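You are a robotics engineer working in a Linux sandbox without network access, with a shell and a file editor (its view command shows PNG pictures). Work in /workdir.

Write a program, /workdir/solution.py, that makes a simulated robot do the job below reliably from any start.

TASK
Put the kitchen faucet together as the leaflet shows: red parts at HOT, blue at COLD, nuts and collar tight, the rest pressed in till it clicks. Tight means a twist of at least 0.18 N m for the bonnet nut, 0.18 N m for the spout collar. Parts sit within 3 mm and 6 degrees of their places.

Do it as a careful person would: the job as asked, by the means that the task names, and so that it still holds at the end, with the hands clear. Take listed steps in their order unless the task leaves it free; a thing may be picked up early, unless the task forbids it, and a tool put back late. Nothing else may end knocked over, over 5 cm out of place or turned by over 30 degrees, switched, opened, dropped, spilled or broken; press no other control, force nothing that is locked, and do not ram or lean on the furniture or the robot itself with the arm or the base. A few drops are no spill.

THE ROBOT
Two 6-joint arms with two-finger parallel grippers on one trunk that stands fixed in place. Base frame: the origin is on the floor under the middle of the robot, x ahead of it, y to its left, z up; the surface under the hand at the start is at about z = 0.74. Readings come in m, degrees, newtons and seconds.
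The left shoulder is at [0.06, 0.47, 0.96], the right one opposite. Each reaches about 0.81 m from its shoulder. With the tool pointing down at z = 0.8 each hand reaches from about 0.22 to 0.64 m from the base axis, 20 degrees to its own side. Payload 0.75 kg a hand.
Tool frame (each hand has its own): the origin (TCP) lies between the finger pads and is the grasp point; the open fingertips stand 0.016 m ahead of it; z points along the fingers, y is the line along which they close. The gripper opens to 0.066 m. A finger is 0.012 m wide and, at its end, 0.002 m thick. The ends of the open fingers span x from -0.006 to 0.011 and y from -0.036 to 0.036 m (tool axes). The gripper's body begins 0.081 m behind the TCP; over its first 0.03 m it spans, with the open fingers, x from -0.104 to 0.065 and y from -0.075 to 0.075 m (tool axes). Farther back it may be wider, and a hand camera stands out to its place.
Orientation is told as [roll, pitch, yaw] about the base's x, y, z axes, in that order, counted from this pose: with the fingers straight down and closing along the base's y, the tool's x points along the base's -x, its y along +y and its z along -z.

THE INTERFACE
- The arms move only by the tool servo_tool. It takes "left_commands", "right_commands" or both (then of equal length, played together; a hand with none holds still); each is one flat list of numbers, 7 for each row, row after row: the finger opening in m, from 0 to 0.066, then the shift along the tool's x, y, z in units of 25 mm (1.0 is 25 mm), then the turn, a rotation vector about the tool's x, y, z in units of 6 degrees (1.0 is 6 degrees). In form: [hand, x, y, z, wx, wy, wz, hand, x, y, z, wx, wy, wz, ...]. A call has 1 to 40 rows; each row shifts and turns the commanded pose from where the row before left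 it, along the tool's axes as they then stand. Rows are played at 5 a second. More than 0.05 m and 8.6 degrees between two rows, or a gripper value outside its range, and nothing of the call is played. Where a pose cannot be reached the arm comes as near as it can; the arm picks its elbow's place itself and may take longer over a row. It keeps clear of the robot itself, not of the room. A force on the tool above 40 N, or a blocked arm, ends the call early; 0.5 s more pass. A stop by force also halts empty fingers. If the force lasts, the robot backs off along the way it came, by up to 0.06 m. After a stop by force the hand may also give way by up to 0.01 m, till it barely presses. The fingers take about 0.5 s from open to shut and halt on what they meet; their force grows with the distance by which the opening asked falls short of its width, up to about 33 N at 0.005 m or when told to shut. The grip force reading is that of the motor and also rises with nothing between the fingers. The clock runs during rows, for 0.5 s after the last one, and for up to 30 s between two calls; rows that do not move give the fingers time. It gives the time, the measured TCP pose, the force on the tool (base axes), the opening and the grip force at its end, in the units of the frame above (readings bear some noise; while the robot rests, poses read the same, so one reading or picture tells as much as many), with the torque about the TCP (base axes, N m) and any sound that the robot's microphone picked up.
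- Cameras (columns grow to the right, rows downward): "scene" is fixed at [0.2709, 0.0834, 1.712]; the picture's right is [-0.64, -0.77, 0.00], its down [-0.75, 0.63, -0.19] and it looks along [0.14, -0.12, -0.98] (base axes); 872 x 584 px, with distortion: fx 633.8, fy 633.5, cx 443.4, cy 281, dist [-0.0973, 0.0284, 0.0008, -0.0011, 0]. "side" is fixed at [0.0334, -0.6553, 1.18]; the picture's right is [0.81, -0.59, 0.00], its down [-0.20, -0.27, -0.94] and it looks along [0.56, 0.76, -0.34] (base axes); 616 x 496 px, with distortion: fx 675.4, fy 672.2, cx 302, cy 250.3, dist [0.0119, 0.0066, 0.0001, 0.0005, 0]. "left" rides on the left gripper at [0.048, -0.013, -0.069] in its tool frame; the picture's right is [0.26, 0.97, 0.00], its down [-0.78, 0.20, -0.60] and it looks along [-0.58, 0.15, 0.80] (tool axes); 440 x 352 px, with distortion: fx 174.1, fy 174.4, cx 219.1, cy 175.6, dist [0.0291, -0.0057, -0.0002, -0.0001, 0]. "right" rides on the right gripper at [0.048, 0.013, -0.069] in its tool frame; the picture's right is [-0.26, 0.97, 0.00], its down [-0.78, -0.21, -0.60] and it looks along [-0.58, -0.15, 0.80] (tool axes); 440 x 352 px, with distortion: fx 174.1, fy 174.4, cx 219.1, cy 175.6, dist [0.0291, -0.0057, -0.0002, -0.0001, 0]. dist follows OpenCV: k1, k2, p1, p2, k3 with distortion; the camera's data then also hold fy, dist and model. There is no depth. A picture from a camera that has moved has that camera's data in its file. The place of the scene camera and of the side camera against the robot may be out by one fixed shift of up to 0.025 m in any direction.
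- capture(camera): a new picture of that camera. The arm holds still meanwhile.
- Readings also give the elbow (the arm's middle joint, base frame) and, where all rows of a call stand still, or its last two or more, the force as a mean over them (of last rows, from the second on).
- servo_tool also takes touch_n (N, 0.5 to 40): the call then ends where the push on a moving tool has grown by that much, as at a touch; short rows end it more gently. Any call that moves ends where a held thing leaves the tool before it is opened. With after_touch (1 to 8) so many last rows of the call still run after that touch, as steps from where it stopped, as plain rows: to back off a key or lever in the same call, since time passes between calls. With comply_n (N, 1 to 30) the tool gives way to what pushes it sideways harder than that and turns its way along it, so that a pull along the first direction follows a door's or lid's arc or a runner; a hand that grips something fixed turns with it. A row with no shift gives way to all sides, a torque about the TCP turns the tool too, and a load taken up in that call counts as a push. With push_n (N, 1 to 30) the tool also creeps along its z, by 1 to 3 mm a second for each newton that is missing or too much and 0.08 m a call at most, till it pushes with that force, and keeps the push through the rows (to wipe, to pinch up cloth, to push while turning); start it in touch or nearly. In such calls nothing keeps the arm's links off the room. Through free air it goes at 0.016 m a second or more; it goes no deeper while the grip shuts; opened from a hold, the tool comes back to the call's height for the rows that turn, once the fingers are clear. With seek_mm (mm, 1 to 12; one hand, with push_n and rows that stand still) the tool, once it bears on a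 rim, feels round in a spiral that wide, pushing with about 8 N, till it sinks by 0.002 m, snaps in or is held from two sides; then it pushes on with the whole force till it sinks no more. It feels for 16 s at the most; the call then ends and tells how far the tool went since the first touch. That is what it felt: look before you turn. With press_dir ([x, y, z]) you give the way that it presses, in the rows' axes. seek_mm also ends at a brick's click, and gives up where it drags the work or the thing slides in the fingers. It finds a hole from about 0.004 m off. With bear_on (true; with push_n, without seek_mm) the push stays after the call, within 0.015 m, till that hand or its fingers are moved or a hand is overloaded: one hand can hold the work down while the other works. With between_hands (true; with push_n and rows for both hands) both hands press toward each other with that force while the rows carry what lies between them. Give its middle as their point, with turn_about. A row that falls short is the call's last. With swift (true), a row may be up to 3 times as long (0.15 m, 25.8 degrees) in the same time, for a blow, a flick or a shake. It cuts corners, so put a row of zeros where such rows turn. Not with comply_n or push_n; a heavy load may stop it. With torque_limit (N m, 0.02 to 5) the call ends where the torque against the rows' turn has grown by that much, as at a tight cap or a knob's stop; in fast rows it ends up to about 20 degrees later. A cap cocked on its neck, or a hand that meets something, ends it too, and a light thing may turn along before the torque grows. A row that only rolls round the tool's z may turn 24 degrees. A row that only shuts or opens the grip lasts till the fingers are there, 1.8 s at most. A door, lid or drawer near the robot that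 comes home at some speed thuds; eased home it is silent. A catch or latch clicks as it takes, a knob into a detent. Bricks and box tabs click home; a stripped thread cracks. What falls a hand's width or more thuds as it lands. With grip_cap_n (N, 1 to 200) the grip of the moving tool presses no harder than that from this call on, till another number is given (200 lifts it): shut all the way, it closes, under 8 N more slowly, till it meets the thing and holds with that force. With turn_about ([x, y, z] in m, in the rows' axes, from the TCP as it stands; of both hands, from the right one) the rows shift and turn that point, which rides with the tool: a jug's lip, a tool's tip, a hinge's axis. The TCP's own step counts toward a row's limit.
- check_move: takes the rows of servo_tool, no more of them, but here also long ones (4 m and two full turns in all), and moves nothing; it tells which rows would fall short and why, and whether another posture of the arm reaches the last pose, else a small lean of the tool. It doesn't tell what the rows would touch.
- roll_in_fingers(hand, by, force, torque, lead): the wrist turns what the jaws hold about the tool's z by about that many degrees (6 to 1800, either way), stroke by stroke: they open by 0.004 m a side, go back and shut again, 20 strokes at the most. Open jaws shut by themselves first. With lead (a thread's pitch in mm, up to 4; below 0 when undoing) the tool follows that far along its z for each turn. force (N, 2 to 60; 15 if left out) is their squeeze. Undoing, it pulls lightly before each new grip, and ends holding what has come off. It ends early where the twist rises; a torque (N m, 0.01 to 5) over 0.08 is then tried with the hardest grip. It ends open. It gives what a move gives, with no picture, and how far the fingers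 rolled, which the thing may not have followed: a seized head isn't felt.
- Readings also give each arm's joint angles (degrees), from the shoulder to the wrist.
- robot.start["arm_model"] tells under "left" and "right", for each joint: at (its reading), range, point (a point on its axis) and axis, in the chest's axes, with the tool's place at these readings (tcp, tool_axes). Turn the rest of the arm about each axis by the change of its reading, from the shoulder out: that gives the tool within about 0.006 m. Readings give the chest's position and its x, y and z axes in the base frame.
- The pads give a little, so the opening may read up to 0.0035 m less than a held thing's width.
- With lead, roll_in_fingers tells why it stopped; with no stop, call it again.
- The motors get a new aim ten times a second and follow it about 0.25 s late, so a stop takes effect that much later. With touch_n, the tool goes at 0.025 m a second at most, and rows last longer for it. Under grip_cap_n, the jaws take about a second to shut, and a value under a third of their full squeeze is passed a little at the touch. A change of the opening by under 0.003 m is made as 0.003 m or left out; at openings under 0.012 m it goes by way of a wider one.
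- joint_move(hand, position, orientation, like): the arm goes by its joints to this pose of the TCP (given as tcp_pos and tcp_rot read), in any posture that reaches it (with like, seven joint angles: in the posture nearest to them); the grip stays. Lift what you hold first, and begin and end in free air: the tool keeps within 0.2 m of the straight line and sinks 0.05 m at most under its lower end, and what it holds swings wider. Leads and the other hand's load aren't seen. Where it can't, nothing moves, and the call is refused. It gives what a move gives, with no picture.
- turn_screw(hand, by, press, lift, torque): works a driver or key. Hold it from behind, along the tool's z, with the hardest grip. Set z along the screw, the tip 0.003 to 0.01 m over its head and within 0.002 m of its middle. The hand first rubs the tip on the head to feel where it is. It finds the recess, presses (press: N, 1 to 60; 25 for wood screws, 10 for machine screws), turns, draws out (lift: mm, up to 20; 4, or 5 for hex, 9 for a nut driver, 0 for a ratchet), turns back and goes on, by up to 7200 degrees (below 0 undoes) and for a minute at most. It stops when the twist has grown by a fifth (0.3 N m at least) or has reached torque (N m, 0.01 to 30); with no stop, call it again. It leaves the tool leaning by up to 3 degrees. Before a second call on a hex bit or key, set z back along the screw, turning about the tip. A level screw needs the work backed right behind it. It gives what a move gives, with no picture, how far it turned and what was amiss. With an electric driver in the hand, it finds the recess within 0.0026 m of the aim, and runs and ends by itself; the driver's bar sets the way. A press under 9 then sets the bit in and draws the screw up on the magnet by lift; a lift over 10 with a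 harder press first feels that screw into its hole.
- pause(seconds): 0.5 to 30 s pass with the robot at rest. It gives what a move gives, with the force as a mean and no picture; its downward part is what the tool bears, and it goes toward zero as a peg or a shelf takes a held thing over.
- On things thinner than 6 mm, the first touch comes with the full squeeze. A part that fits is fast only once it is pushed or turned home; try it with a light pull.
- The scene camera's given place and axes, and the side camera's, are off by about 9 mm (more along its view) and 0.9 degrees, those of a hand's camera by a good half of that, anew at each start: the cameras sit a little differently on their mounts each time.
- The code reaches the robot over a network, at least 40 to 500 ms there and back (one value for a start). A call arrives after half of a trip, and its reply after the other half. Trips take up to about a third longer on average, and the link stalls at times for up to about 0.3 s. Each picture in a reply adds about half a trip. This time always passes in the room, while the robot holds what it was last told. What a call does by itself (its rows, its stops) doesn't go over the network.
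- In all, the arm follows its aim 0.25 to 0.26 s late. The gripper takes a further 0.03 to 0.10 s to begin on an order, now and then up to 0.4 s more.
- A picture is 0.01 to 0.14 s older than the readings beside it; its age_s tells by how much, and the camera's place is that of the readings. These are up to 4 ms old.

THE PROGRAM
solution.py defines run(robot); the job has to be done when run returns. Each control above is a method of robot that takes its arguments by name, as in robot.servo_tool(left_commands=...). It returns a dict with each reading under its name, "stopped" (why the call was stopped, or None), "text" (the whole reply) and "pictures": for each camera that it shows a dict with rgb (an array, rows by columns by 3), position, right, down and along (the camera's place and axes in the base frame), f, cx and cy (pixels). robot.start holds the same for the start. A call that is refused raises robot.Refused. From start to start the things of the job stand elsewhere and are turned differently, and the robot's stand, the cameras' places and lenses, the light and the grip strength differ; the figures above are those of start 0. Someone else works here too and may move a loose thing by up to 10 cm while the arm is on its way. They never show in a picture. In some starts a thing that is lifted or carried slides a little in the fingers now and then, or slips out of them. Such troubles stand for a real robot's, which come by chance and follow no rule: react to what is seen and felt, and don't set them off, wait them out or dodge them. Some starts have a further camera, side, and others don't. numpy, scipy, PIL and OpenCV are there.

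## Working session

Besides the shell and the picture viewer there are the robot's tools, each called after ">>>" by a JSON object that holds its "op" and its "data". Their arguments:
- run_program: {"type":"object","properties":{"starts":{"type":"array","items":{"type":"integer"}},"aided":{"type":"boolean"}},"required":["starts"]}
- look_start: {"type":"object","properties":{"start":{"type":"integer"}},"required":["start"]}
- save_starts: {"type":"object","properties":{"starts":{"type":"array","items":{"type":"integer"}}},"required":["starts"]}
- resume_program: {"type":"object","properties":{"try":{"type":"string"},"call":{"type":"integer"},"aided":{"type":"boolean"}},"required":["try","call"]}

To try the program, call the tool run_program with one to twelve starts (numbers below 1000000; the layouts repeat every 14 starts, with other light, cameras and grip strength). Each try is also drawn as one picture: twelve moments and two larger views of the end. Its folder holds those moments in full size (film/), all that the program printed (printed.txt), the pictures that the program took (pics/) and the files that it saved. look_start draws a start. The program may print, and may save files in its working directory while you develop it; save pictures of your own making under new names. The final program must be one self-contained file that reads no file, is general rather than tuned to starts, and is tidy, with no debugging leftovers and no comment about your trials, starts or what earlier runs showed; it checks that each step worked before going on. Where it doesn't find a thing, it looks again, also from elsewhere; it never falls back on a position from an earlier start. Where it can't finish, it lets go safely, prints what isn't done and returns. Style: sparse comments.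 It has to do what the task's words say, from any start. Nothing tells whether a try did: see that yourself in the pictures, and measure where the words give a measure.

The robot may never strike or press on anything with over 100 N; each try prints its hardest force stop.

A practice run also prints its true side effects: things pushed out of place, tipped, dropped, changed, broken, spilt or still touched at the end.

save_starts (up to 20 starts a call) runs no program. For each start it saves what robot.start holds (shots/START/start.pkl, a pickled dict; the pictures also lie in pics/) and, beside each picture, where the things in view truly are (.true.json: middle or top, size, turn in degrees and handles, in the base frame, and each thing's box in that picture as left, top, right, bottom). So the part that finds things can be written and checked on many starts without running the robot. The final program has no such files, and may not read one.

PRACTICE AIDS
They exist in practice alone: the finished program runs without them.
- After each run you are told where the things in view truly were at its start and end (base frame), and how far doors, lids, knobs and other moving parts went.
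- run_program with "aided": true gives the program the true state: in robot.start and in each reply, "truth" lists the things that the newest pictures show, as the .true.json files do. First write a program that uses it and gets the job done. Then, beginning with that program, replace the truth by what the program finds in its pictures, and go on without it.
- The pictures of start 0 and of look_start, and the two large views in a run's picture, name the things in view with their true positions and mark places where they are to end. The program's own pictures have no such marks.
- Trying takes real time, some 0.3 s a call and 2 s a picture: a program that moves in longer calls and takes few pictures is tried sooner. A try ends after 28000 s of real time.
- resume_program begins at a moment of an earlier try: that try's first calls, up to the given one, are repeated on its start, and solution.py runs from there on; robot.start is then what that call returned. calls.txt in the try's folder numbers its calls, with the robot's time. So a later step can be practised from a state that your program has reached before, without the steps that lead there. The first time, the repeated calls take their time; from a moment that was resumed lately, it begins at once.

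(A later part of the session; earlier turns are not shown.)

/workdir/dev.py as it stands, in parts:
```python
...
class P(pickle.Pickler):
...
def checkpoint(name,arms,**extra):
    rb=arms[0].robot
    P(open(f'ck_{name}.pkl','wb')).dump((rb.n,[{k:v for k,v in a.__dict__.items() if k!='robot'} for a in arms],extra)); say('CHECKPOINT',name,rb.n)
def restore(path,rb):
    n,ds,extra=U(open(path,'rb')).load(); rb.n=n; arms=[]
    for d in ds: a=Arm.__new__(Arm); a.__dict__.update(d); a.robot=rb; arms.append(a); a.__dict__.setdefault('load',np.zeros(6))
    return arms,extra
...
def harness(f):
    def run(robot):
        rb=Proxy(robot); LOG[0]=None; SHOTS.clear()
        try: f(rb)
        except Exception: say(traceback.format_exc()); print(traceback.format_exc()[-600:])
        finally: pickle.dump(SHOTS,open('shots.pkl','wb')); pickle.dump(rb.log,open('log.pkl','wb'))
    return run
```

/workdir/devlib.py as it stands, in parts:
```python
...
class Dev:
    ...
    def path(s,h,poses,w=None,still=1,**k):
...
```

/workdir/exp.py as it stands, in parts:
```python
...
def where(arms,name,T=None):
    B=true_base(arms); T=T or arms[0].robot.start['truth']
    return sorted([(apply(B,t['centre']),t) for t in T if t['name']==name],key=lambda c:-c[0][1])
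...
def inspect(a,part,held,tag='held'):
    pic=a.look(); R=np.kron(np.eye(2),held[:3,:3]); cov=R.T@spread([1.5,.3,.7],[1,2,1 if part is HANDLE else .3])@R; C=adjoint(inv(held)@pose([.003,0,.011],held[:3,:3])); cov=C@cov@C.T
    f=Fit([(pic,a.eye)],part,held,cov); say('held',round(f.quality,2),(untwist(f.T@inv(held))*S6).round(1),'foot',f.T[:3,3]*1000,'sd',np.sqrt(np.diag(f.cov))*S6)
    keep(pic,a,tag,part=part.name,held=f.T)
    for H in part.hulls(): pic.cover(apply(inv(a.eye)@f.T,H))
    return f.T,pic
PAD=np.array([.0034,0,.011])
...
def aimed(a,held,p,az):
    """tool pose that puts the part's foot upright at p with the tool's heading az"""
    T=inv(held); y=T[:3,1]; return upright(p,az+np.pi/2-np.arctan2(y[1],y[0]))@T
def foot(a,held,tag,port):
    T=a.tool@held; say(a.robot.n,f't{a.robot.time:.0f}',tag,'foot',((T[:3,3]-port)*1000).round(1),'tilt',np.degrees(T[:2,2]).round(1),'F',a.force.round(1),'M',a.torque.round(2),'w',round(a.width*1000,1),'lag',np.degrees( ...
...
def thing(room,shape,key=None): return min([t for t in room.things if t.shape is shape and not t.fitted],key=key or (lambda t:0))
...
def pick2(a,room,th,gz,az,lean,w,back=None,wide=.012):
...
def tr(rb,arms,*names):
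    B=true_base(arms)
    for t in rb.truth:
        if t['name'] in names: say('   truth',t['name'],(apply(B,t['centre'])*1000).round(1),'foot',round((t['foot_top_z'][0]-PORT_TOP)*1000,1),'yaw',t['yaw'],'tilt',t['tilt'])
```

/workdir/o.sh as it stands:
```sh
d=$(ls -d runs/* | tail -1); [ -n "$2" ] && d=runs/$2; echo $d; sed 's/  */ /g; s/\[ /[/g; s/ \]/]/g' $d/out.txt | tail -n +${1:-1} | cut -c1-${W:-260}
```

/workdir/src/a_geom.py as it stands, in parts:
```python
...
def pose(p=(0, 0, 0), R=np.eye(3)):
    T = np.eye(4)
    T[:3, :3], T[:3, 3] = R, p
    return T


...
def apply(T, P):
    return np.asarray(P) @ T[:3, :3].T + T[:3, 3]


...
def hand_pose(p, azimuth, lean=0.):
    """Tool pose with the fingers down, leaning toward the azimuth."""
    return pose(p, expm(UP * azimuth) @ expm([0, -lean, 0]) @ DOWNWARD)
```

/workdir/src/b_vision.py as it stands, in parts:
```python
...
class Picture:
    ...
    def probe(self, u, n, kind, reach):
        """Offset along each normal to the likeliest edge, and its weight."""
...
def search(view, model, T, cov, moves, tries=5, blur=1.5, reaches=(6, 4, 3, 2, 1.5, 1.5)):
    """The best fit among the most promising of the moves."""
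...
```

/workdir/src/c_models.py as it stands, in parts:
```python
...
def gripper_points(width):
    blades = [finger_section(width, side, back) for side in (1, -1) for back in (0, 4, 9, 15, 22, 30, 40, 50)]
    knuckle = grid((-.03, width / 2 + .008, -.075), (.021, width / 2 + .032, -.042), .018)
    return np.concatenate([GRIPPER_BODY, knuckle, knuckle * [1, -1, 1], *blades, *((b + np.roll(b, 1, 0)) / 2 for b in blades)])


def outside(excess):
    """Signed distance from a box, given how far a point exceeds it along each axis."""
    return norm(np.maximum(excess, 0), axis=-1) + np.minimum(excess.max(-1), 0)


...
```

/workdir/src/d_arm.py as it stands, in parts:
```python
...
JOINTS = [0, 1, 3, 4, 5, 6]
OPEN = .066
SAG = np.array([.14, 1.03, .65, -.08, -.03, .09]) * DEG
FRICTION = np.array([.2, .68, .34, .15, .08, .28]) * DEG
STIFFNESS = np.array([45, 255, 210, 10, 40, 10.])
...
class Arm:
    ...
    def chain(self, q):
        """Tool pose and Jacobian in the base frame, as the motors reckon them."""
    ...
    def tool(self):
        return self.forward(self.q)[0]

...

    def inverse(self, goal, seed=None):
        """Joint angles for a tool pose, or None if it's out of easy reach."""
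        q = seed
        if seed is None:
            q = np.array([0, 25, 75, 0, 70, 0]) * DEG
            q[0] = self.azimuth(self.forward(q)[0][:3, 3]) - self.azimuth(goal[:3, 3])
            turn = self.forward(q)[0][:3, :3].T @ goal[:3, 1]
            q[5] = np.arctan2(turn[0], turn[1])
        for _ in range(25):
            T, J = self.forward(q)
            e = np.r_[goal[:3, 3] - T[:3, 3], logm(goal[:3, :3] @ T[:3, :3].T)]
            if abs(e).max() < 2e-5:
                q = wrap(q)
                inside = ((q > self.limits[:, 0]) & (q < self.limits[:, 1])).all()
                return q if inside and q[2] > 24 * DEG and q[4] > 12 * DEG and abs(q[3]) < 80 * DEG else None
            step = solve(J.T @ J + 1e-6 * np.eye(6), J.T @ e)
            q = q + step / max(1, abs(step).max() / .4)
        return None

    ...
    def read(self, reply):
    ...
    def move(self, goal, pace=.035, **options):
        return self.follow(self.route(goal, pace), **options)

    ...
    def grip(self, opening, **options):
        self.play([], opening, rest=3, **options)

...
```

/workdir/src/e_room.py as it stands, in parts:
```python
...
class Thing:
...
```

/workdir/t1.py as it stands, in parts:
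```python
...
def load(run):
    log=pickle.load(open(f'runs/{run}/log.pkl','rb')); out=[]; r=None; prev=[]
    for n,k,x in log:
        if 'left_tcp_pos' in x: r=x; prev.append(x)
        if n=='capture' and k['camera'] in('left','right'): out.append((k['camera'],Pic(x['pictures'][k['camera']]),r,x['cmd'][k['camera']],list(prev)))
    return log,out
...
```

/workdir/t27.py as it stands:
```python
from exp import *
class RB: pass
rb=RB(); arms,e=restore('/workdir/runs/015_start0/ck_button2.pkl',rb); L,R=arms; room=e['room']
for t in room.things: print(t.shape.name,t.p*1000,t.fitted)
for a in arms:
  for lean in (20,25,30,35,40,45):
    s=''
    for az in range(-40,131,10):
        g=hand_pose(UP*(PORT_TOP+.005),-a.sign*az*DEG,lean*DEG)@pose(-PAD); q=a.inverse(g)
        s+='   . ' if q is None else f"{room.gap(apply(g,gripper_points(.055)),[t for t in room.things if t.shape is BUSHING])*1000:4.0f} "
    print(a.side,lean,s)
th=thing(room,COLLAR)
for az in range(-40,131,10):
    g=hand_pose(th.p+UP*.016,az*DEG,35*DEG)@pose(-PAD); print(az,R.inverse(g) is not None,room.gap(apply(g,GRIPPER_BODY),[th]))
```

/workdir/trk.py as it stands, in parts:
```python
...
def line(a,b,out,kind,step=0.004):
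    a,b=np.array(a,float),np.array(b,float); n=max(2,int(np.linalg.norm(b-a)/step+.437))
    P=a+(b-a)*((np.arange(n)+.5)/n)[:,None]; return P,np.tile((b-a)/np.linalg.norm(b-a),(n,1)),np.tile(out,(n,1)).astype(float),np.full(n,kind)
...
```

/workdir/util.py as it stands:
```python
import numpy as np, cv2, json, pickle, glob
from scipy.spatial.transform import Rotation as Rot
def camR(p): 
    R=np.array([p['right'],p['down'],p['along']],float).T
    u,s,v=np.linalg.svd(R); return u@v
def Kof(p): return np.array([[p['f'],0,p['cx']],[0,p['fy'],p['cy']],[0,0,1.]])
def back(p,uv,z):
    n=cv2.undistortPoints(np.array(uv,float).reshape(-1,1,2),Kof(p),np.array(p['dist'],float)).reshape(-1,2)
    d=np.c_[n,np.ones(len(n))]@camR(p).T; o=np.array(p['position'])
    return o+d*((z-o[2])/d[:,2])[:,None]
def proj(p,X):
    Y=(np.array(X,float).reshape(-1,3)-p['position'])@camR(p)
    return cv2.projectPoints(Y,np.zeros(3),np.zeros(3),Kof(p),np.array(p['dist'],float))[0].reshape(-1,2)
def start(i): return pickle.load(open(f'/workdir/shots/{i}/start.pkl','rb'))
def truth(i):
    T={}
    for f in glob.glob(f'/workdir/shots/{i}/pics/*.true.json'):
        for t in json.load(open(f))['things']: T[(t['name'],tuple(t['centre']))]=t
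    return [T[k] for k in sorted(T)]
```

```bash
cd /workdir; cat > t28.py <<'EOF'
from exp import *
import util,re
D=pickle.load(open('runs/017_start0/probe.pkl','rb'))
class RB: start=util.start(0)
arms={s:Arm(RB,s) for s in('left','right')}
rows=[]
for side,p,az,lean,q,n,txt in D:
    g=hand_pose(p,az*DEG,lean*DEG); P=apply(g,GRIPPER_BODY); bad='short' in txt
    m=re.search(r'row (\d+): the arm.*?short by ([\d.]+)',txt)
    i=P[:,0].argmin(); w=apply(g,[0,0,-.2])
    rows.append((bad,P[i,0],P[i,1],P[i,2],w[0],w[1],w[2],float(m.group(2)) if m else 0,n-int(m.group(1)) if m else 0,az,lean,p[2],arms[side].sign))
A=np.array(rows,float); pickle.dump(A,open('probeA.pkl','wb'))
im=np.full((700,1400,3),255,np.uint8)
for r in A:
    c=(0,0,255) if r[0] else (0,160,0)
    cv2.circle(im,(int(350-r[2]*800),int(600-r[1]*1500)),3,c,-1); cv2.circle(im,(int(750+r[1]*1500),int(650-(r[3]-.74)*1100)),3,c,-1)
for x in np.arange(0,.4,.05): cv2.line(im,(0,int(600-x*1500)),(700,int(600-x*1500)),(200,200,200)); cv2.line(im,(int(750+x*1500),0),(int(750+x*1500),700),(200,200,200))
for y in np.arange(-.4,.41,.1): cv2.line(im,(int(350-y*800),0),(int(350-y*800),700),(200,200,200))
for z in np.arange(.8,1.3,.1): cv2.line(im,(750,int(650-(z-.74)*1100)),(1400,int(650-(z-.74)*1100)),(200,200,200))
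cv2.imwrite('v/probe.png',im)
B=A[A[:,0]>0]; print(B[np.argsort(-B[:,1])][:25].round(3))
EOF
rm -f v/*.png; python t28.py
```

```text
[[   1.      0.17    0.04    0.88    0.29    0.06    0.95    0.01    0.   -131.59   40.      0.8    -1.  ]
 [   1.      0.17   -0.12    0.86    0.28   -0.17    0.92    0.01    0.    118.91   45.      0.78   -1.  ]
 [   1.      0.17   -0.15    0.85    0.24   -0.06    0.92    0.02    0.    -91.35   40.      0.77   -1.  ]
 [   1.      0.16   -0.09    0.86    0.24   -0.07    0.96    0.      0.    -69.09   10.      0.77   -1.  ]
 [   1.      0.16   -0.34    0.86    0.27   -0.38    0.95    0.01    0.    116.56   30.      0.78   -1.  ]
 [   1.      0.16   -0.26    0.85    0.24   -0.3     0.97    0.      0.     96.28   10.      0.77   -1.  ]
 [   1.      0.16   -0.26    0.84    0.21   -0.2     0.94    0.01    0.    -60.08   30.      0.77   -1.  ]
 [   1.      0.16   -0.09    0.85    0.24   -0.15    0.95    0.01    0.     97.14   20.      0.77   -1.  ]
 [   1.      0.15    0.01    0.84    0.21    0.06    0.94    0.01    0.    -65.93   30.      0.77   -1.  ]
 [   1.      0.15   -0.34    0.87    0.23   -0.36    0.97    0.01    0.     75.98   20.      0.78   -1.  ]
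 [   1.      0.15    0.03    0.85    0.23    0.07    0.96    0.01    0.    -93.35   10.      0.77    1.  ]
 [   1.      0.15   -0.34    0.87    0.23   -0.34    0.97    0.01    0.     81.13   10.      0.77   -1.  ]
 [   1.      0.15    0.27    0.88    0.23    0.28    0.97    0.02    0.    -64.2     0.      0.77    1.  ]
 [   1.      0.15    0.06    0.88    0.23    0.06    0.98    0.01    0.     86.78   10.      0.78    1.  ]
 [   1.      0.15   -0.08    0.85    0.24   -0.08    0.97    0.02    0.    119.86   10.      0.77    1.  ]
 [   1.      0.15    0.01    0.92    0.21   -0.01    0.92    0.      0.    -57.27   40.      0.77   -1.  ]
 [   1.      0.15   -0.07    0.88    0.23   -0.05    0.97    0.01    0.    -97.69    0.      0.77   -1.  ]
 [   1.      0.15   -0.04    0.87    0.23   -0.03    0.96    0.03    0.    -60.67    0.      0.77    1.  ]
 [   1.      0.15   -0.04    0.91    0.29   -0.11    0.94    0.01    0.    145.12   30.      0.77   -1.  ]
 [   1.      0.15    0.3     0.84    0.2     0.28    0.96    0.02    0.     10.93   10.      0.77    1.  ]
 [   1.      0.15   -0.12    0.87    0.21   -0.08    0.97    0.02    0.    -50.83   10.      0.77   -1.  ]
 [   1.      0.15   -0.07    0.85    0.19   -0.04    0.97    0.01    0.     -0.99   10.      0.77   -1.  ]
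 [   1.      0.15   -0.04    0.88    0.23    0.01    1.      0.01    0.    -92.31   10.      0.8    -1.  ]
 [   1.      0.15    0.16    0.87    0.22    0.18    0.97    0.02    0.    -71.24   10.      0.77    1.  ]
 [   1.      0.15    0.02    0.89    0.22    0.05    0.98    0.02    0.    -51.47    0.      0.78    1.  ]]
```

View /workdir/v/probe.png

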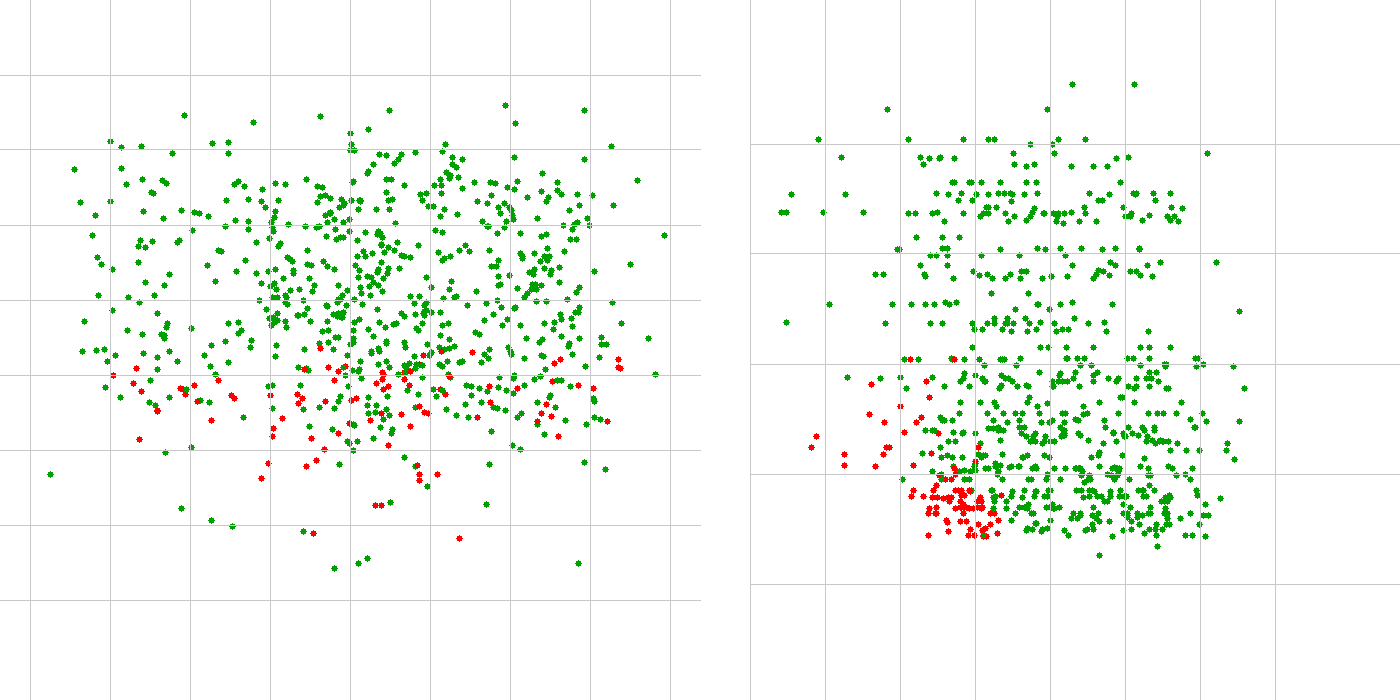

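```bash
cd /workdir; cat > t29.py <<'EOF'
from exp import *
D=pickle.load(open('runs/017_start0/probe.pkl','rb'))
PP=np.array([apply(hand_pose(p,az*DEG,lean*DEG),gripper_points(.056)) for side,p,az,lean,q,n,txt in D]); bad=np.array(['short' in d[-1] for d in D])
res=[]
for X in np.arange(.1,.27,.01):
  for Z in np.arange(.70,.92,.01):
    d=outside(np.stack([PP[...,0]-X,PP[...,2]-Z],-1)).min(1); th=d[bad].max(); res.append(((d[~bad]<th).sum(),round(X,2),round(Z,2),round(th,4)))
for r in sorted(res)[:10]: print(r)
_,X,Z,th=sorted(res)[0]; d=outside(np.stack([PP[...,0]-X,PP[...,2]-Z],-1)).min(1)
for i in np.where(bad)[0][np.argsort(-d[bad])][:8]: print(round(d[i],3),D[i][0],np.round(D[i][1],3),round(D[i][2]),D[i][3],np.degrees(D[i][4]).round(),D[i][-1][60:130])
EOF
python t29.py
```

```text
(np.int64(5), np.float64(0.13), np.float64(0.81), np.float64(0.0461))
(np.int64(5), np.float64(0.15), np.float64(0.82), np.float64(0.0268))
(np.int64(6), np.float64(0.14), np.float64(0.81), np.float64(0.0395))
(np.int64(6), np.float64(0.16), np.float64(0.83), np.float64(0.0156))
(np.int64(6), np.float64(0.18), np.float64(0.85), np.float64(-0.0057))
(np.int64(6), np.float64(0.19), np.float64(0.86), np.float64(-0.0157))
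(np.int64(6), np.float64(0.2), np.float64(0.87), np.float64(-0.0257))
(np.int64(6), np.float64(0.21), np.float64(0.88), np.float64(-0.0357))
(np.int64(6), np.float64(0.22), np.float64(0.89), np.float64(-0.0457))
(np.int64(6), np.float64(0.23), np.float64(0.9), np.float64(-0.0557))
0.046 left [0.23 0.3  0.8 ] -135 0 [ 45.   4. 145.  -0.  31. -91.]  the robot's body; short by 0.008 m and 4.0 degrees; no clear posture 
0.046 right [ 0.24 -0.27  0.77] 96 10 [ 42.  12. 143.  24.  20. -76.] t the robot's body; short by 0.004 m and 1.0 degrees; no clear posture
0.045 right [ 0.24 -0.3   0.78] 76 20 [  33.    7.  153.   70.   14. -111.] t the robot's body; short by 0.005 m and 2.0 degrees; no clear posture
0.045 right [ 0.25 -0.11  0.77] -69 10 [ 66.  35. 100.  -9.  53. 141.] t the robot's body; short by 0.004 m and 1.0 degrees; no clear posture
0.044 right [ 0.22 -0.03  0.8 ] -92 10 [ 71.  41.  78.  -3.  70. 164.] t the robot's body; short by 0.015 m and 6.0 degrees; no clear posture
0.044 right [ 0.21 -0.03  0.8 ] -132 40 [  67.   63.   45.   12.  110. -162.] t the robot's body; short by 0.01 m and 10.0 degrees; no clear posture
0.042 right [ 0.24 -0.31  0.77] 81 10 [ 37.   9. 150.  27.  15. -69.] t the robot's body; short by 0.015 m and 4.0 degrees; no clear posture
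0.042 right [ 0.21 -0.05  0.78] 119 45 [  53.   34.  115.   79.   41. -133.] t the robot's body; short by 0.011 m and 4.0 degrees; no clear posture
```

```bash
cd /workdir; python - <<'EOF'
s=open('src/d_arm.py').read()
s=s.replace("""                inside = ((q > self.limits[:, 0]) & (q < self.limits[:, 1])).all()
                return q if inside and q[2] > 24 * DEG and q[4] > 12 * DEG and abs(q[3]) < 80 * DEG else None
""","""                return q if self.allows(q) else None
""")
s=s.replace("""    def inverse(self, goal, seed=None):""","""    def allows(self, q):
        inside = ((q > self.limits[:, 0]) & (q < self.limits[:, 1])).all()
        easy = q[2] > 24 * DEG and q[4] > 12 * DEG and abs(q[3]) < 80 * DEG
        return inside and easy and outside(apply(self.chain(q)[0], GRIPPER_BODY)[:, ::2] - PLATFORM).min() > .042

    def inverse(self, goal, seed=None):""")
s=s.replace("OPEN = .066\n","OPEN = .066\nPLATFORM = .15, .82  # front and top of the robot's own stand\n")
open('src/d_arm.py','w').write(s)
s=open('runs/016_start0/solution.py').read()
s=s.replace("pick2(a,room,th,.016,5*DEG,35*DEG,.056,back=.04)","pick2(a,room,th,.016,88*DEG,35*DEG,.056,back=.04); assert a.width>.035").replace("(6,2,-2,-6,-10,-14),(3,6))","(6,2,-2,-6,-10,-14),(3,))")
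s=s.replace("if not ok: break","if not ok or a.width<.035: break")
open('solution.py','w').write(s)
EOF
python t27.py | tail -18
```

```text
-40 False 0.03989221431752099
-30 False 0.03989221431752099
-20 False 0.03989221431752099
-10 False 0.03989221431752099
0 False 0.03989221431752099
10 False 0.03989221431752099
20 False 0.03989221431752099
30 False 0.03989221431752099
40 False 0.03989221431752099
50 False 0.03989221431752099
60 False 0.03989221431752099
70 False 0.03989221431752099
80 True 0.034609465980123794
90 True 0.020209704948195635
100 True 0.012921491327222671
110 True 0.012892214317520991
120 True 0.012892214317520991
130 True 0.012892214317520991
```

>>> {"op": "resume_program", "data": {"try": "015_start0", "call": 323, "aided": true}}

```text
start 0: the program ran to its end; ended at 546 s after 28 calls; force stops 0; side effects: faucet collar is still touched; picture: runs/018_start0/film.png
truly, at the start (base frame, m): red valve cartridge middle [0.429, 0.197, 0.772], turned -62.0 degrees; blue valve cartridge middle [0.478, 0.223, 0.772], turned -62.0 degrees; spout bushing middle [0.423, -0.247, 0.778], turned -91.0 degrees; bonnet nut middle [0.29, 0.197, 0.749], turned -89.0 degrees; bonnet nut middle [0.347, 0.052, 0.749], turned -88.0 degrees; cross handle middle [0.415, 0.003, 0.756], turned -98.0 degrees; cross handle middle [0.362, -0.123, 0.756], turned -56.0 degrees; red index button middle [0.522, 0.247, 0.76], turned -62.0 degrees; blue index button middle [0.562, 0.268, 0.76], turned -62.0 degrees; spout collar middle [0.289, -0.029, 0.752], turned -75.0 degrees; gooseneck spout middle [0.518, -0.215, 0.852], turned -91.0 degrees; cartridge board middle [0.493, 0.232, 0.749], turned -62.0 degrees; spout board middle [0.499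, -0.232, 0.762], turned -91.0 degrees
truly, at the end (base frame, m): blue valve cartridge middle [0.477, 0.224, 0.772], turned -62.0 degrees; spout bushing middle [0.51, 0.0, 0.829], turned -25.0 degrees; bonnet nut middle [0.51, 0.102, 0.834], turned -37.0 degrees; bonnet nut middle [0.347, 0.052, 0.749], turned -88.0 degrees; cross handle middle [0.51, 0.102, 0.866], turned -90.0 degrees; cross handle middle [0.362, -0.123, 0.756], turned -56.0 degrees; red index button middle [0.51, 0.102, 0.885], turned -72.0 degrees; blue index button middle [0.561, 0.269, 0.76], turned -62.0 degrees; spout collar middle [0.51, 0.0, 0.842], turned -90.0 degrees; gooseneck spout middle [0.516, -0.215, 0.852], turned -91.0 degrees; spout board middle [0.497, -0.234, 0.762], turned -90.0 degrees; cartridge board middle [0.492, 0.233, 0.749], turned -62.0 degrees; faucet leaflet middle [0.769, 0.073, 0.873], turned -80.0 degrees
```

```bash
cd /workdir; W=200 sh o.sh
```

```text
runs/018_start0
locate spout collar 0.77 [-0.18 3.92 -0.12 -0.03 0.03 0.]
locate spout collar 0.67 [0.32 0.63 -0.01 -0.04 -0.03 0.]
330 t522 at r p [-0.4 0.3 0.4 0.1 0. 0.3] F [-3.1 -5.5 5.1] M [0. 0.08 0.02] w 56.1 0.0 lag [-0.1 0.4 0.9 -0.3 -0.3 0.7] 
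locate spout collar 0.67 [-0.43 -0.75 -0.03 -0.09 -0.08 -0.]
332 t524 grip r p [0.2 -1.2 0.3 -0.2 0.1 0.] F [-2.6 -4.2 3.9] M [-0.03 -0.06 -0.07] w 37.7 32.9 lag [-0.1 0.5 0.9 0.9 -0.2 -0.6] 
333 t527 lift r p [-221.5 -30.6 800.8] F [4.1 5.8 -7.] M [0.01 -0.1 -0.03] w 37.7 33.0 lag [-0.1 1.9 0.4 0.8 -0.3 -1.] 
held 0.6 [-1.5 0.2 0.3 -0.1 1.6 0.] foot [13.36 0.17 22.53] sd [0.37 0.71 0.26 0.52 0.5 0.48]
CHECKPOINT collar 334
held 0.66 [-0. -0.1 0.1 0.1 0.3 -0.] foot [13.45 0.04 22.6] sd [0.34 0.73 0.24 0.52 0.51 0.5]
True [-0.46 0.53 -0.03 0.05 0.02 -0.02]
False
341 t537 hover foot [0.1 -0.2 10.6] tilt [-0.1 0.1] F [12.1 10.8 -3.8] M [0. 0.09 -0.01] w 37.7 lag [0.3 2.5 0.3 -0.4 -0.1 0.2] 
held 0.65 [-0.1 -0.1 0.1 -0.2 -0.2 0.] foot [13.27 0.07 22.76] sd [0.33 0.72 0.23 0.53 0.49 0.5]
True [0.77 0.89 0.23 0.06 -0.06 0.03]
342 t537 hover foot [0.3 0.3 10.8] tilt [-0.1 -0.1] F [12.1 10.8 -3.8] M [0. 0.09 -0.01] w 37.7 lag [0.3 2.5 0.3 -0.4 -0.1 0.2] 
343 t538 z6 foot [-0.7 -0. 5.8] tilt [0.1 0.] F [-4. -2.1 1.4] M [0.05 -0.06 -0.16] w 37.7 lag [0.2 0.7 0.4 -0.2 0.2 0.2] 
344 t540 z2 foot [-0.4 -0.2 3.] tilt [0.1 -0.] F [0.6 2.2 3.1] M [-0.14 0.12 -0.03] w 37.7 lag [0.2 0.6 0.3 -0.2 0.3 0.3] 
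345 t541 z-2 foot [-0.3 -1.4 -2.5] tilt [0.3 0.2] F [-1.1 -0.5 1.7] M [-0.12 0.07 -0.05] w 37.7 lag [0. 0.7 0.3 -0.4 0.4 0.5] 
346 t542 z-6 foot [-0.6 -1.4 -4.5] tilt [0.3 -0.] F [-0.2 -1.6 5.2] M [-0.19 0.15 -0.11] w 37.4 lag [-0.3 0.5 0.5 -0.1 0.5 0.2] 
347 t543 z-10 foot [-0.5 -1.3 -4.6] tilt [0.3 -0.1] F [-3.9 -6.3 8.6] M [-0.26 0.29 0.03] w 37.4 lag [-0.3 0.2 0.3 -0.2 0.9 0.4] 
348 t544 F3 foot [-0.6 -1.4 -4.6] tilt [0.2 0.1] F [-1. -1.7 7.6] M [0.18 0.36 -0.01] w 37.4 lag [-0.2 0.1 0.3 1. -0.3 -0.3] 
held 0.68 [-0.4 -0.1 0.2 -0.3 1.5 0.] foot [13.47 0.05 22.65] sd [0.33 0.68 0.23 0.47 0.46 0.48]
 truth spout collar [1.2 -7.6 842.] foot -6.0 yaw -89.0 tilt 0
CHECKPOINT collar2 349
350 t546 k0 68.4 foot [-1.2 -2. -4.4] tilt [1. 2.] F [5. 4.3 -1.1] M [-0.27 0.26 -0.06] w 37.4 lag [0.1 1.4 0.7 -0.2 -0. 0.] {'stopped': 'stopped in row 4 (right hand): the torque grew by the amount a
held 0.71 [-0.1 -0.1 0.1 -0.2 -0.5 0.] foot [12.93 0.06 22.93] sd [0.33 0.7 0.23 0.52 0.48 0.49]
 truth spout collar [1.2 -7.6 842.] foot -6.0 yaw -90.0 tilt 0
CHECKPOINT ctight 351
```

```bash
cd /workdir; cat > solution.py <<'EOF'
import sys; sys.path.insert(0,'/workdir')
from exp import *
def main(rb):
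    arms,e=restore('/workdir/runs/018_start0/ck_collar2.pkl',rb); L,R=arms; room=e['room']; a=R
    port=UP*PORT_TOP; held=a.held; tip=held[:3,3]; z=(a.tool@held)[2,3]-PORT_TOP
    yaw=lambda:np.degrees(np.arctan2(*a.tool[:2,1]*[-1,1]))
    for k in range(18):
        if k:
            a.grip(.056); a.move(aimed(a,held,port+UP*z,75*DEG)); a.grip(0)
            if k%2==0: h2,pic=inspect(a,COLLAR,held); tr(rb,arms,'spout collar')
            foot(a,held,'regrip',port)
        for az in ((60,50,40,30,20,10,5) if k<2 else (40,5)):
            ok=a.move(aimed(a,held,port+UP*z,az*DEG),load=-UP*3,tip=tip); foot(a,held,f'k{k} {az} {yaw():.1f}',port)
        if not ok or a.width<.035: break
        z-=.3*MM
        checkpoint(f'c{k}',arms,room=room,z=z)
    inspect(a,COLLAR,held); tr(rb,arms,'spout collar')
run=harness(main)
EOF
echo
```

```text
(no output)
```

>>> {"op": "resume_program", "data": {"try": "018_start0", "call": 349, "aided": true}}

```text
start 0: the program ran to its end; ended at 804 s after 106 calls; force stops 0; side effects: faucet collar is still touched; picture: runs/019_start0/film.png
truly, at the start (base frame, m): red valve cartridge middle [0.429, 0.197, 0.772], turned -62.0 degrees; blue valve cartridge middle [0.478, 0.223, 0.772], turned -62.0 degrees; spout bushing middle [0.423, -0.247, 0.778], turned -91.0 degrees; bonnet nut middle [0.29, 0.197, 0.749], turned -89.0 degrees; bonnet nut middle [0.347, 0.052, 0.749], turned -88.0 degrees; cross handle middle [0.415, 0.003, 0.756], turned -98.0 degrees; cross handle middle [0.362, -0.123, 0.756], turned -56.0 degrees; red index button middle [0.522, 0.247, 0.76], turned -62.0 degrees; blue index button middle [0.562, 0.268, 0.76], turned -62.0 degrees; spout collar middle [0.289, -0.029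, 0.752], turned -75.0 degrees; gooseneck spout middle [0.518, -0.215, 0.852], turned -91.0 degrees; cartridge board middle [0.493, 0.232, 0.749], turned -62.0 degrees; spout board middle [0.499, -0.232, 0.762], turned -91.0 degrees
truly, at the end (base frame, m): red valve cartridge middle [0.51, 0.102, 0.838], turned -63.0 degrees; blue valve cartridge middle [0.477, 0.224, 0.772], turned -62.0 degrees; spout bushing middle [0.51, 0.0, 0.829], turned -26.0 degrees; bonnet nut middle [0.51, 0.102, 0.834], turned -37.0 degrees; bonnet nut middle [0.347, 0.052, 0.749], turned -88.0 degrees; cross handle middle [0.51, 0.102, 0.866], turned -90.0 degrees; cross handle middle [0.362, -0.123, 0.756], turned -56.0 degrees; red index button middle [0.51, 0.102, 0.885], turned -72.0 degrees; blue index button middle [0.561, 0.269, 0.76], turned -62.0 degrees; spout collar middle [0.51, 0.0, 0.837], turned -98.0 degrees; gooseneck spout middle [0.516, -0.215, 0.852], turned -91.0 degrees; spout board middle [0.497, -0.234, 0.762], turned -90.0 degrees; cartridge board middle [0.492, 0.233, 0.749], turned -62.0 degrees; faucet leaflet middle [0.769, 0.073, 0.873], turned -80.0 degrees
```

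```bash
cd /workdir; W=170 sh o.sh | grep -v -e CHECK -e '^held'
```

```text
runs/019_start0
350 t546 k0 60 60.4 foot [-0.6 -1.3 -4.5] tilt [0.2 0.5] F [2.1 0.2 9.2] M [-0.09 0.4 0.15] w 37.4 lag [-0.2 0.3 -0.3 0.2 0.5 -0.3] 
351 t548 k0 50 50.1 foot [-0.9 -0.9 -4.5] tilt [0.4 0.3] F [1.4 0.3 8.8] M [-0.14 0.19 0.13] w 37.4 lag [-0.2 0.3 -0.2 0.2 0.3 -0.3] 
352 t550 k0 40 39.9 foot [-1.3 -0.8 -4.7] tilt [0.5 0.1] F [-1.1 -3. 5.8] M [0. 0.08 0.11] w 37.4 lag [-0.2 0.2 0. 0.2 -0.1 -0.5] 
353 t551 k0 30 29.9 foot [-1.6 -0.7 -4.7] tilt [0.7 -0.1] F [-5.1 -7.1 4.5] M [0.13 -0.05 0.17] w 37.4 lag [-0.2 0.1 0.1 0.4 -0.2 -0.9] 
354 t553 k0 20 19.5 foot [-1.6 -0.2 -4.9] tilt [0.7 -0.5] F [-5. -7.9 4.3] M [0.02 0.04 0.17] w 37.4 lag [-0.2 0.2 0.8 -0.3 -0.3 -0.] 
355 t554 k0 10 9.3 foot [-1.7 0. -5.] tilt [1.1 -0.6] F [-6.3 -11. 4.4] M [0.08 0.17 0.15] w 37.4 lag [-0.3 0.3 0.3 -0. 0.2 -0.4] 
356 t555 k0 5 4.8 foot [-1.7 0.3 -4.8] tilt [0.9 -0.8] F [-7.1 -12.4 5.] M [-0.03 -0.19 0.16] w 37.4 lag [-0.4 -0. 1. -0.2 -0.6 -0.5] 
359 t563 regrip foot [-0.3 0.1 -5.5] tilt [0. -0.] F [8.2 8.4 -0.7] M [0.23 0.03 -0.08] w 40.5 lag [0.3 2.2 0.3 -0.2 0.1 0.2] 
360 t565 k1 60 60.0 foot [0. 0. -5.4] tilt [-0. -0.] F [6.2 5.3 5.9] M [0.21 0.24 0.12] w 40.5 lag [-0.1 0.4 0. 0.6 -0.5 -0.2] 
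361 t567 k1 50 50.1 foot [0.1 0.3 -5.3] tilt [0. -0.1] F [3.9 1.8 4.5] M [0.14 -0.04 0.11] w 40.1 lag [-0.2 0.4 -0.1 0.3 -0.4 -0.4] 
362 t568 k1 40 40.1 foot [-0.1 0.1 -5.1] tilt [0.1 -0.1] F [0.4 -1.3 0.7] M [0.12 -0.1 0.1] w 40.1 lag [-0.2 0.3 -0. 0.1 -0.7 -0.5] 
363 t570 k1 30 30.2 foot [-0.2 0.1 -5.3] tilt [0.3 -0.4] F [0.8 -1.5 0.9] M [0.23 -0.21 0.16] w 40.1 lag [-0.3 0.2 0.2 0.2 -0.9 -0.9] 
364 t571 k1 20 19.6 foot [-0.3 0.1 -5.9] tilt [0.6 -0.7] F [-2.5 -6.4 2.1] M [0.02 0.05 0.16] w 40.1 lag [-0.3 0.3 0.8 -0.3 -0.7 -0.] 
365 t573 k1 10 9.8 foot [-0.3 0.3 -5.8] tilt [0.7 -0.9] F [-2.2 -7.1 2.] M [0.07 -0.03 0.23] w 40.1 lag [-0.4 0.1 1. -0.4 -0.9 -0.2] 
366 t574 k1 5 4.5 foot [-0.2 0.4 -6.1] tilt [0.8 -1.1] F [-4. -9.8 2.] M [0.02 -0.23 0.21] w 40.1 lag [-0.4 0.2 0.9 -0.5 -0.8 0.] 
 truth spout collar [1.2 -7.6 841.] foot -6.0 yaw 134.0 tilt 0
370 t582 regrip foot [-0.1 0.2 -5.7] tilt [-0.2 -0.1] F [6.6 7.2 -1.1] M [-0.02 -0.18 -0.14] w 38.8 lag [0.3 2.1 0.6 -0.2 -0.2 0.1] 
371 t586 k2 40 39.6 foot [0.3 0.4 -6.8] tilt [0.3 -0.2] F [8.8 8.8 6.] M [-0.05 0.17 0.03] w 37.4 lag [-0.2 0.6 -0.3 -0. -0.5 0.] 
372 t588 k2 5 4.7 foot [-0.1 0.1 -7.1] tilt [0.9 -1.2] F [0.6 -5.1 2.3] M [0.14 0.04 0.23] w 37.4 lag [-0.5 0.1 0.6 -0.3 -1.3 -0.1] 
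375 t596 regrip foot [-0.2 0.4 -5.9] tilt [0. -0.1] F [10.2 9.5 -0.8] M [0.15 0.19 0.14] w 40.1 lag [0.3 2.2 0.4 -0.2 -0.1 0.3] 
376 t600 k3 40 40.4 foot [0.4 0.3 -6.2] tilt [-0. 0.1] F [9.1 8.6 4.3] M [-0.33 -0.03 0.06] w 40.1 lag [-0.1 0.6 -0.3 0.1 -0.5 -0.9] 
377 t603 k3 5 5.0 foot [-0.1 0.4 -6.4] tilt [0.6 -1.] F [-0.9 -5. 3.] M [-0.09 -0.01 0.22] w 40.1 lag [-0.4 0. 0.6 -0.6 -1.2 -0.3] 
 truth spout collar [1.2 -7.6 841.] foot -7.0 yaw -2.0 tilt 0
381 t611 regrip foot [-0.1 0.6 -6.1] tilt [-0.1 -0.1] F [11.9 11.3 -0.6] M [0.06 0.07 -0.13] w 39.1 lag [0.4 2.1 0.5 -0.2 -0.3 0.4] 
382 t614 k4 40 39.7 foot [0.5 0.4 -6.6] tilt [0.1 -0.2] F [9. 9.1 5.2] M [-0.06 0.11 0.08] w 38.1 lag [-0.1 0.6 -0.2 -0.3 -0.6 0.2] 
383 t617 k4 5 4.2 foot [-0.8 0.3 -7.2] tilt [1.1 -1.] F [-3.6 -8.6 3.8] M [0.38 0.14 0.23] w 37.4 lag [-0.4 0.5 -0.3 -0.1 -0.2 0.] 
386 t626 regrip foot [-0.4 -0.2 -6.4] tilt [-0.1 -0.1] F [10.3 9.6 -0.9] M [-0.27 0.03 0.01] w 40.1 lag [0.3 2. 0.7 -0.1 -0.2 0.] 
387 t629 k5 40 40.1 foot [-0.1 0.1 -6.4] tilt [0.1 0.3] F [6.7 6.8 6.] M [-0.28 -0.02 0.03] w 40.1 lag [-0. 0.5 -0.4 -0.2 -0.1 -0.3] 
388 t632 k5 5 5.3 foot [-0.5 0.1 -7.] tilt [0.8 -0.8] F [-1.7 -4.8 4.1] M [-0.21 0.06 0.24] w 40.1 lag [-0.4 -0. 0.6 -0.3 -1.2 -0.8] 
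 truth spout collar [1.2 -7.6 840.] foot -7.0 yaw -137.0 tilt 0
392 t640 regrip foot [-0.1 0.8 -5.8] tilt [0.1 -0.1] F [8. 7.6 -0.6] M [-0.01 0.26 0.15] w 39.1 lag [0.4 2.2 0.1 -0.2 0.2 0.4] 
393 t644 k6 40 40.0 foot [0.8 0.8 -6.7] tilt [0.2 -0.3] F [8.8 8. 4.9] M [0. 0.21 0.08] w 37.7 lag [-0.2 0.6 -0.5 0.4 -0.5 -0.6] 
394 t646 k6 5 4.5 foot [0.6 0.3 -7.] tilt [1. -1.2] F [4.8 4.2 3.6] M [0.05 0.1 0.17] w 37.4 lag [-0.5 0.3 -0.1 -0. -0.7 -0.3] 
397 t654 regrip foot [-0.2 0.9 -7.] tilt [0.1 -0.] F [12.6 11.6 -0.5] M [-0.14 0.25 -0.02] w 40.1 lag [0.4 2.3 0.1 -0.3 0.1 0.6] 
398 t658 k7 40 40.5 foot [0.6 0.5 -7.4] tilt [0. 0.2] F [7.2 7.5 4.2] M [-0.21 -0.12 0.12] w 40.1 lag [-0.1 0.7 -0.6 0.2 -0.3 -1.] 
399 t660 k7 5 5.0 foot [0.4 0.1 -7.5] tilt [0.6 -0.9] F [2.2 -2.9 2.5] M [-0.13 0. 0.15] w 40.1 lag [-0.4 0.2 0.4 -0.6 -1.1 -0.3] 
 truth spout collar [1.2 -7.6 840.] foot -8.0 yaw 89.0 tilt 0
403 t668 regrip foot [-0.2 0.2 -5.2] tilt [0. -0.1] F [6.3 6.6 -0.6] M [0.14 0.05 -0.1] w 39.1 lag [0.3 2.1 0.3 -0.3 0.2 0.5] 
404 t672 k8 40 39.8 foot [1.1 0.8 -5.6] tilt [0. -0.3] F [10.3 9.9 6.] M [-0.06 0.2 0.09] w 37.4 lag [-0.1 0.5 -0.6 -0.1 -0.4 0.] 
405 t675 k8 5 4.6 foot [0.8 0.4 -6.1] tilt [0.8 -1.2] F [-1.6 -6.4 3.8] M [0.51 -0.21 0.22] w 37.4 lag [-0.5 0.2 -0.2 -0.2 -0.7 -0.2] 
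408 t683 regrip foot [-0.3 -0.1 -7.6] tilt [-0.1 0.1] F [8.4 8.5 -0.4] M [0.1 0.2 0.14] w 40.1 lag [0.4 2.2 0.3 -0.4 0.1 0.4] 
409 t686 k9 40 40.0 foot [-0.2 -0.1 -8.1] tilt [0.3 0.4] F [6.2 6.1 6.7] M [-0.09 0.15 0.08] w 40.1 lag [-0. 0.7 -0.7 -0.3 0.3 -0.1] 
410 t689 k9 5 5.2 foot [-0.7 0.2 -8.2] tilt [1.1 -0.8] F [-1.3 -6.8 1.9] M [0.21 0.01 0.24] w 40.1 lag [-0.4 0.2 0.1 0.1 -0.7 -0.9] 
 truth spout collar [1.2 -7.6 839.] foot -8.0 yaw -46.0 tilt 0
414 t697 regrip foot [-0.3 0.2 -7.1] tilt [-0.1 0.] F [9.7 9. -0.5] M [0. 0.21 0.15] w 38.8 lag [0.4 2.2 0.1 -0.3 0.3 0.2] 
415 t700 k10 40 40.2 foot [0.3 0.5 -7.9] tilt [0.5 0.] F [6.8 6.5 6.3] M [-0.1 0.16 0.06] w 37.4 lag [-0.2 0.7 -0.9 0.8 0.3 -1.2] 
416 t703 k10 5 5.1 foot [0. 0.2 -8.2] tilt [1.1 -1.2] F [0.3 -6.3 2.1] M [0.43 -0.14 0.23] w 37.4 lag [-0.6 0. 0.4 0.2 -1.1 -0.8] 
419 t711 regrip foot [-0.3 -0.1 -6.9] tilt [-0.1 0.1] F [8.2 7.9 -0.6] M [-0.05 -0.09 0.04] w 40.5 lag [0.4 2.1 0.2 -0.5 0.3 0.4] 
420 t715 k11 40 39.9 foot [-0. -0. -7.1] tilt [0.1 0.2] F [5.3 6.1 5.7] M [-0.11 0.14 0.03] w 40.1 lag [-0. 0.4 -0.5 -0.5 0. 0.1] 
421 t718 k11 5 5.1 foot [-0.5 0.2 -7.3] tilt [0.8 -0.9] F [5.4 3.5 5.] M [-0.22 0.05 0.19] w 40.5 lag [-0.4 -0.1 0.5 -0.4 -1. -0.5] 
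 truth spout collar [1.2 -7.6 839.] foot -9.0 yaw -179.0 tilt 0
425 t726 regrip foot [-0.2 -0.6 -7.4] tilt [0. -0.] F [10. 9.2 -1.1] M [-0.2 0.29 0.14] w 38.8 lag [0.3 2. 0.3 -0.3 0.4 0.2] 
426 t730 k12 40 40.1 foot [-0.2 -0.2 -7.9] tilt [0.4 -0.] F [8. 8.2 4.5] M [-0.04 0.09 0.11] w 37.4 lag [-0.2 0.4 -0.5 0.4 0. -0.7] 
427 t732 k12 5 4.8 foot [-0.8 0.2 -8.2] tilt [1.1 -1.1] F [-0.4 -4.9 4.8] M [0.16 0.18 0.21] w 37.4 lag [-0.4 -0. 0.2 -0.1 -0.7 -0.4] 
430 t740 regrip foot [-0.9 -1.2 -8.7] tilt [0. 0.] F [5.5 6.3 -0.5] M [0.23 0.16 -0.01] w 40.5 lag [0.3 1.9 0.7 -0.2 0.2 0.1] 
431 t744 k13 40 40.3 foot [-1. -0.5 -9.4] tilt [0.5 0.5] F [5.2 5.6 7.1] M [-0.14 0.12 0.06] w 40.5 lag [-0.1 0.5 -0.6 0.2 0.5 -0.9] 
432 t747 k13 5 5.2 foot [-1.5 -0.1 -9.4] tilt [1.1 -0.6] F [3.7 1.8 3.7] M [-0.2 0.11 0.14] w 40.5 lag [-0.4 -0. 0.4 -0.2 -0.6 -0.9] 
 truth spout collar [1.2 -7.6 838.] foot -9.0 yaw 47.0 tilt 0
436 t755 regrip foot [-0.4 -0.2 -9.] tilt [0.2 -0.1] F [8.1 7.9 -0.8] M [0.14 0.02 -0.14] w 38.4 lag [0.3 2.1 0.3 -0.1 0.3 0.2] 
437 t758 k14 40 39.8 foot [-0.7 -0.4 -9.8] tilt [0.6 0.1] F [6.3 7.1 6.9] M [-0.07 0.25 0.08] w 37.4 lag [-0.1 0.5 -0.6 0.2 0.3 -0.4] 
438 t761 k14 5 5.0 foot [-1.2 0.2 -10.] tilt [1.2 -1.1] F [-1.7 -7. 2.8] M [0.3 0.09 0.22] w 37.4 lag [-0.5 -0. 0.4 -0. -0.8 -0.6] 
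441 t769 regrip foot [-0.5 -0.5 -8.] tilt [-0.2 0.] F [7.9 8. -0.7] M [-0.19 0.16 0.21] w 40.5 lag [0.3 1.9 0.5 -0.4 0.2 0.2] 
442 t773 k15 40 39.9 foot [-0.3 -0.3 -8.1] tilt [0.3 0.3] F [3.9 5. 6.3] M [-0.07 0.12 0.02] w 40.5 lag [-0.1 0.3 -0.5 -0.3 0.3 -0.2] 
443 t775 k15 5 5.4 foot [-1.6 0.1 -8.5] tilt [1. -0.5] F [-3.2 -7.6 4.1] M [0.13 -0.06 0.6] w 40.5 lag [-0.4 -0.2 0.4 -0.2 -0.5 -1.2] 
 truth spout collar [1.2 -7.6 837.] foot -10.0 yaw -86.0 tilt 0
447 t783 regrip foot [-0.3 0.3 -9.8] tilt [0. -0.1] F [6.3 6.8 -1.] M [0.14 -0.05 -0.18] w 37.7 lag [0.3 2.1 0.2 -0.2 0.2 0.2] 
448 t787 k16 40 41.4 foot [3.6 3.2 -9.9] tilt [-1.2 0.3] F [19.1 17.2 0.2] M [-0.21 -0.01 0.69] w 39.8 lag [-0. 1. -1. -0.8 -1. -1.5] 
449 t790 k16 5 6.1 foot [5.9 1.1 -9.4] tilt [0.2 -1.2] F [8.2 1.5 0.7] M [0.2 -0.13 0.76] w 38.1 lag [-0.9 0.3 -0.1 -0.6 -2. -1.5] 
452 t798 regrip foot [-0.1 0.1 -9.9] tilt [-0. -0.2] F [8.7 8.6 -0.8] M [0.18 -0.11 -0.23] w 39.8 lag [0.3 2.1 0.4 -0.3 0.1 0.3] 
453 t801 k17 40 41.3 foot [3.5 3. -10.7] tilt [-1.3 0.2] F [18.8 17.4 0.5] M [-0.21 0.02 0.73] w 39.8 lag [-0. 1. -0.8 -0.9 -1.2 -1.3] 
454 t804 k17 5 5.7 foot [5.7 1.1 -9.9] tilt [0. -1.4] F [6.7 1.3 1.] M [0.44 -0.18 0.71] w 38.1 lag [-0.8 0.2 0.3 -1. -2.2 -0.7] 
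 truth spout collar [1.2 -7.6 837.] foot -10.0 yaw -98.0 tilt 0
```

```bash
cd /workdir
cat > t27.py <<'EOF'
from exp import *
class RB: pass
rb=RB(); arms,e=restore('/workdir/runs/019_start0/ck_c17.pkl',rb); L,R=arms; room=e['room']; a=R
th=thing(room,SPOUT); c=thing(room,COLLAR); c.T=pose(UP*(PORT_TOP-.0103)); c.fitted=True
room.things+= [Thing(RED_CARTRIDGE,pose(COLD+UP*(PORT_TOP-.025)),True)]
T0=th.T.copy()
for gz in (.07,.09,.11):
  for lean in (30,40,50,60):
    s=''
    for az in range(30,131,10):
        r=[]
        for T in (T0,pose(UP*(PORT_TOP-.02)),pose(UP*(PORT_TOP+.03))):
            th.T=T; g=T@hand_pose(UP*gz,az*DEG,lean*DEG)@pose(-PAD); q=a.inverse(g)
            r.append(np.nan if q is None else min(room.gap(apply(g,gripper_points(.04)),[th]),room.gap(apply(g,GRIPPER_BODY)))*1000)
        s+='%3.0f/%3.0f/%3.0f '%tuple(r)
    print(gz,lean,s.replace('nan','  .'))
EOF
python t27.py
```

```text
0.07 30  -5/ -5/ -5  -8/ -8/ -8  -8/ -8/ -8  -5/ -5/ -5  -4/ -4/ -4  -6/ -6/ -6  -7/ -7/  .  -7/  ./  .  -9/  ./  .  -8/  ./  .   ./  ./  . 
0.07 40   ./ -9/ -9  -8/ -8/ -8  -6/ -6/ -6  -8/ -8/ -8  -9/ -9/ -9  -4/ -4/ -4  -4/ -4/ -4  -1/ -1/  .   2/  ./  .   ./  ./  .   ./  ./  . 
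0.07 50   ./ -8/ -8   ./ -8/ -8   ./ -7/ -7  -1/ -1/ -1   3/  3/  3   7/  7/  7  12/ 12/ 12  16/ 16/ 16  19/  ./  .   ./  ./  .   ./  ./  . 
0.07 60   ./  ./-10   ./  ./  .   ./  ./  .   ./  ./ 10   ./  4/ 19  21/  3/ 25  21/  3/ 30  21/  3/ 35   ./  ./  .   ./  ./  .   ./  ./  . 
0.09 30  -8/ -8/ -8  -7/ -7/ -7 -11/-11/-11 -10/-10/-10  -6/ -6/ -6  -0/ -0/  .   2/  ./  .   2/  ./  .   4/  ./  .   7/  ./  .   ./  ./  . 
0.09 40  -5/ -5/ -5  -6/ -6/ -6  -9/ -9/ -9  -5/ -5/ -5   3/  3/  3   7/  7/  7  10/ 10/ 10  14/ 14/  .  17/  ./  .   ./  ./  .   ./  ./  . 
0.09 50   ./ -9/ -9   ./ -7/ -7   ./ -6/ -6   2/  2/  2  14/ 14/ 14  19/ 19/ 19  24/ 24/ 24  28/ 28/ 28  32/  ./  .   ./  ./  .   ./  ./  . 
0.09 60   ./  ./ -6   ./  ./  .   ./  ./  .   ./  ./  9   ./ 22/ 25  34/ 21/ 34  40/ 22/ 40  41/ 21/ 45  41/  ./  .   ./  ./  .   ./  ./  . 
0.11 30  -8/ -8/ -8  -8/ -8/ -8  -9/ -9/ -9  -8/ -8/ -8  -9/ -9/ -9  -7/ -7/  .   6/  ./  .  11/  ./  .  15/  ./  .  18/  ./  .   ./  ./  . 
0.11 40  -9/ -9/ -9  -8/ -8/ -8  -9/ -9/ -9  -7/ -7/ -7  -6/ -6/ -6   8/  8/  8  22/ 22/ 22  26/  ./  .  29/  ./  .  30/  ./  .   ./  ./  . 
0.11 50   ./ -9/ -9   ./ -9/ -9  -6/ -6/ -6  -7/ -7/ -7   8/  8/  8  24/ 24/ 24  36/ 36/ 36  40/ 40/ 40  41/  ./  .   ./  ./  .   ./  ./  . 
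0.11 60   ./  ./ -7   ./  ./-10   ./  ./  .   ./  5/  5   ./ 22/ 22  38/ 38/ 38  50/ 41/ 50  52/ 41/ 52  53/  ./  .   ./  ./  .   ./  ./  . 
```

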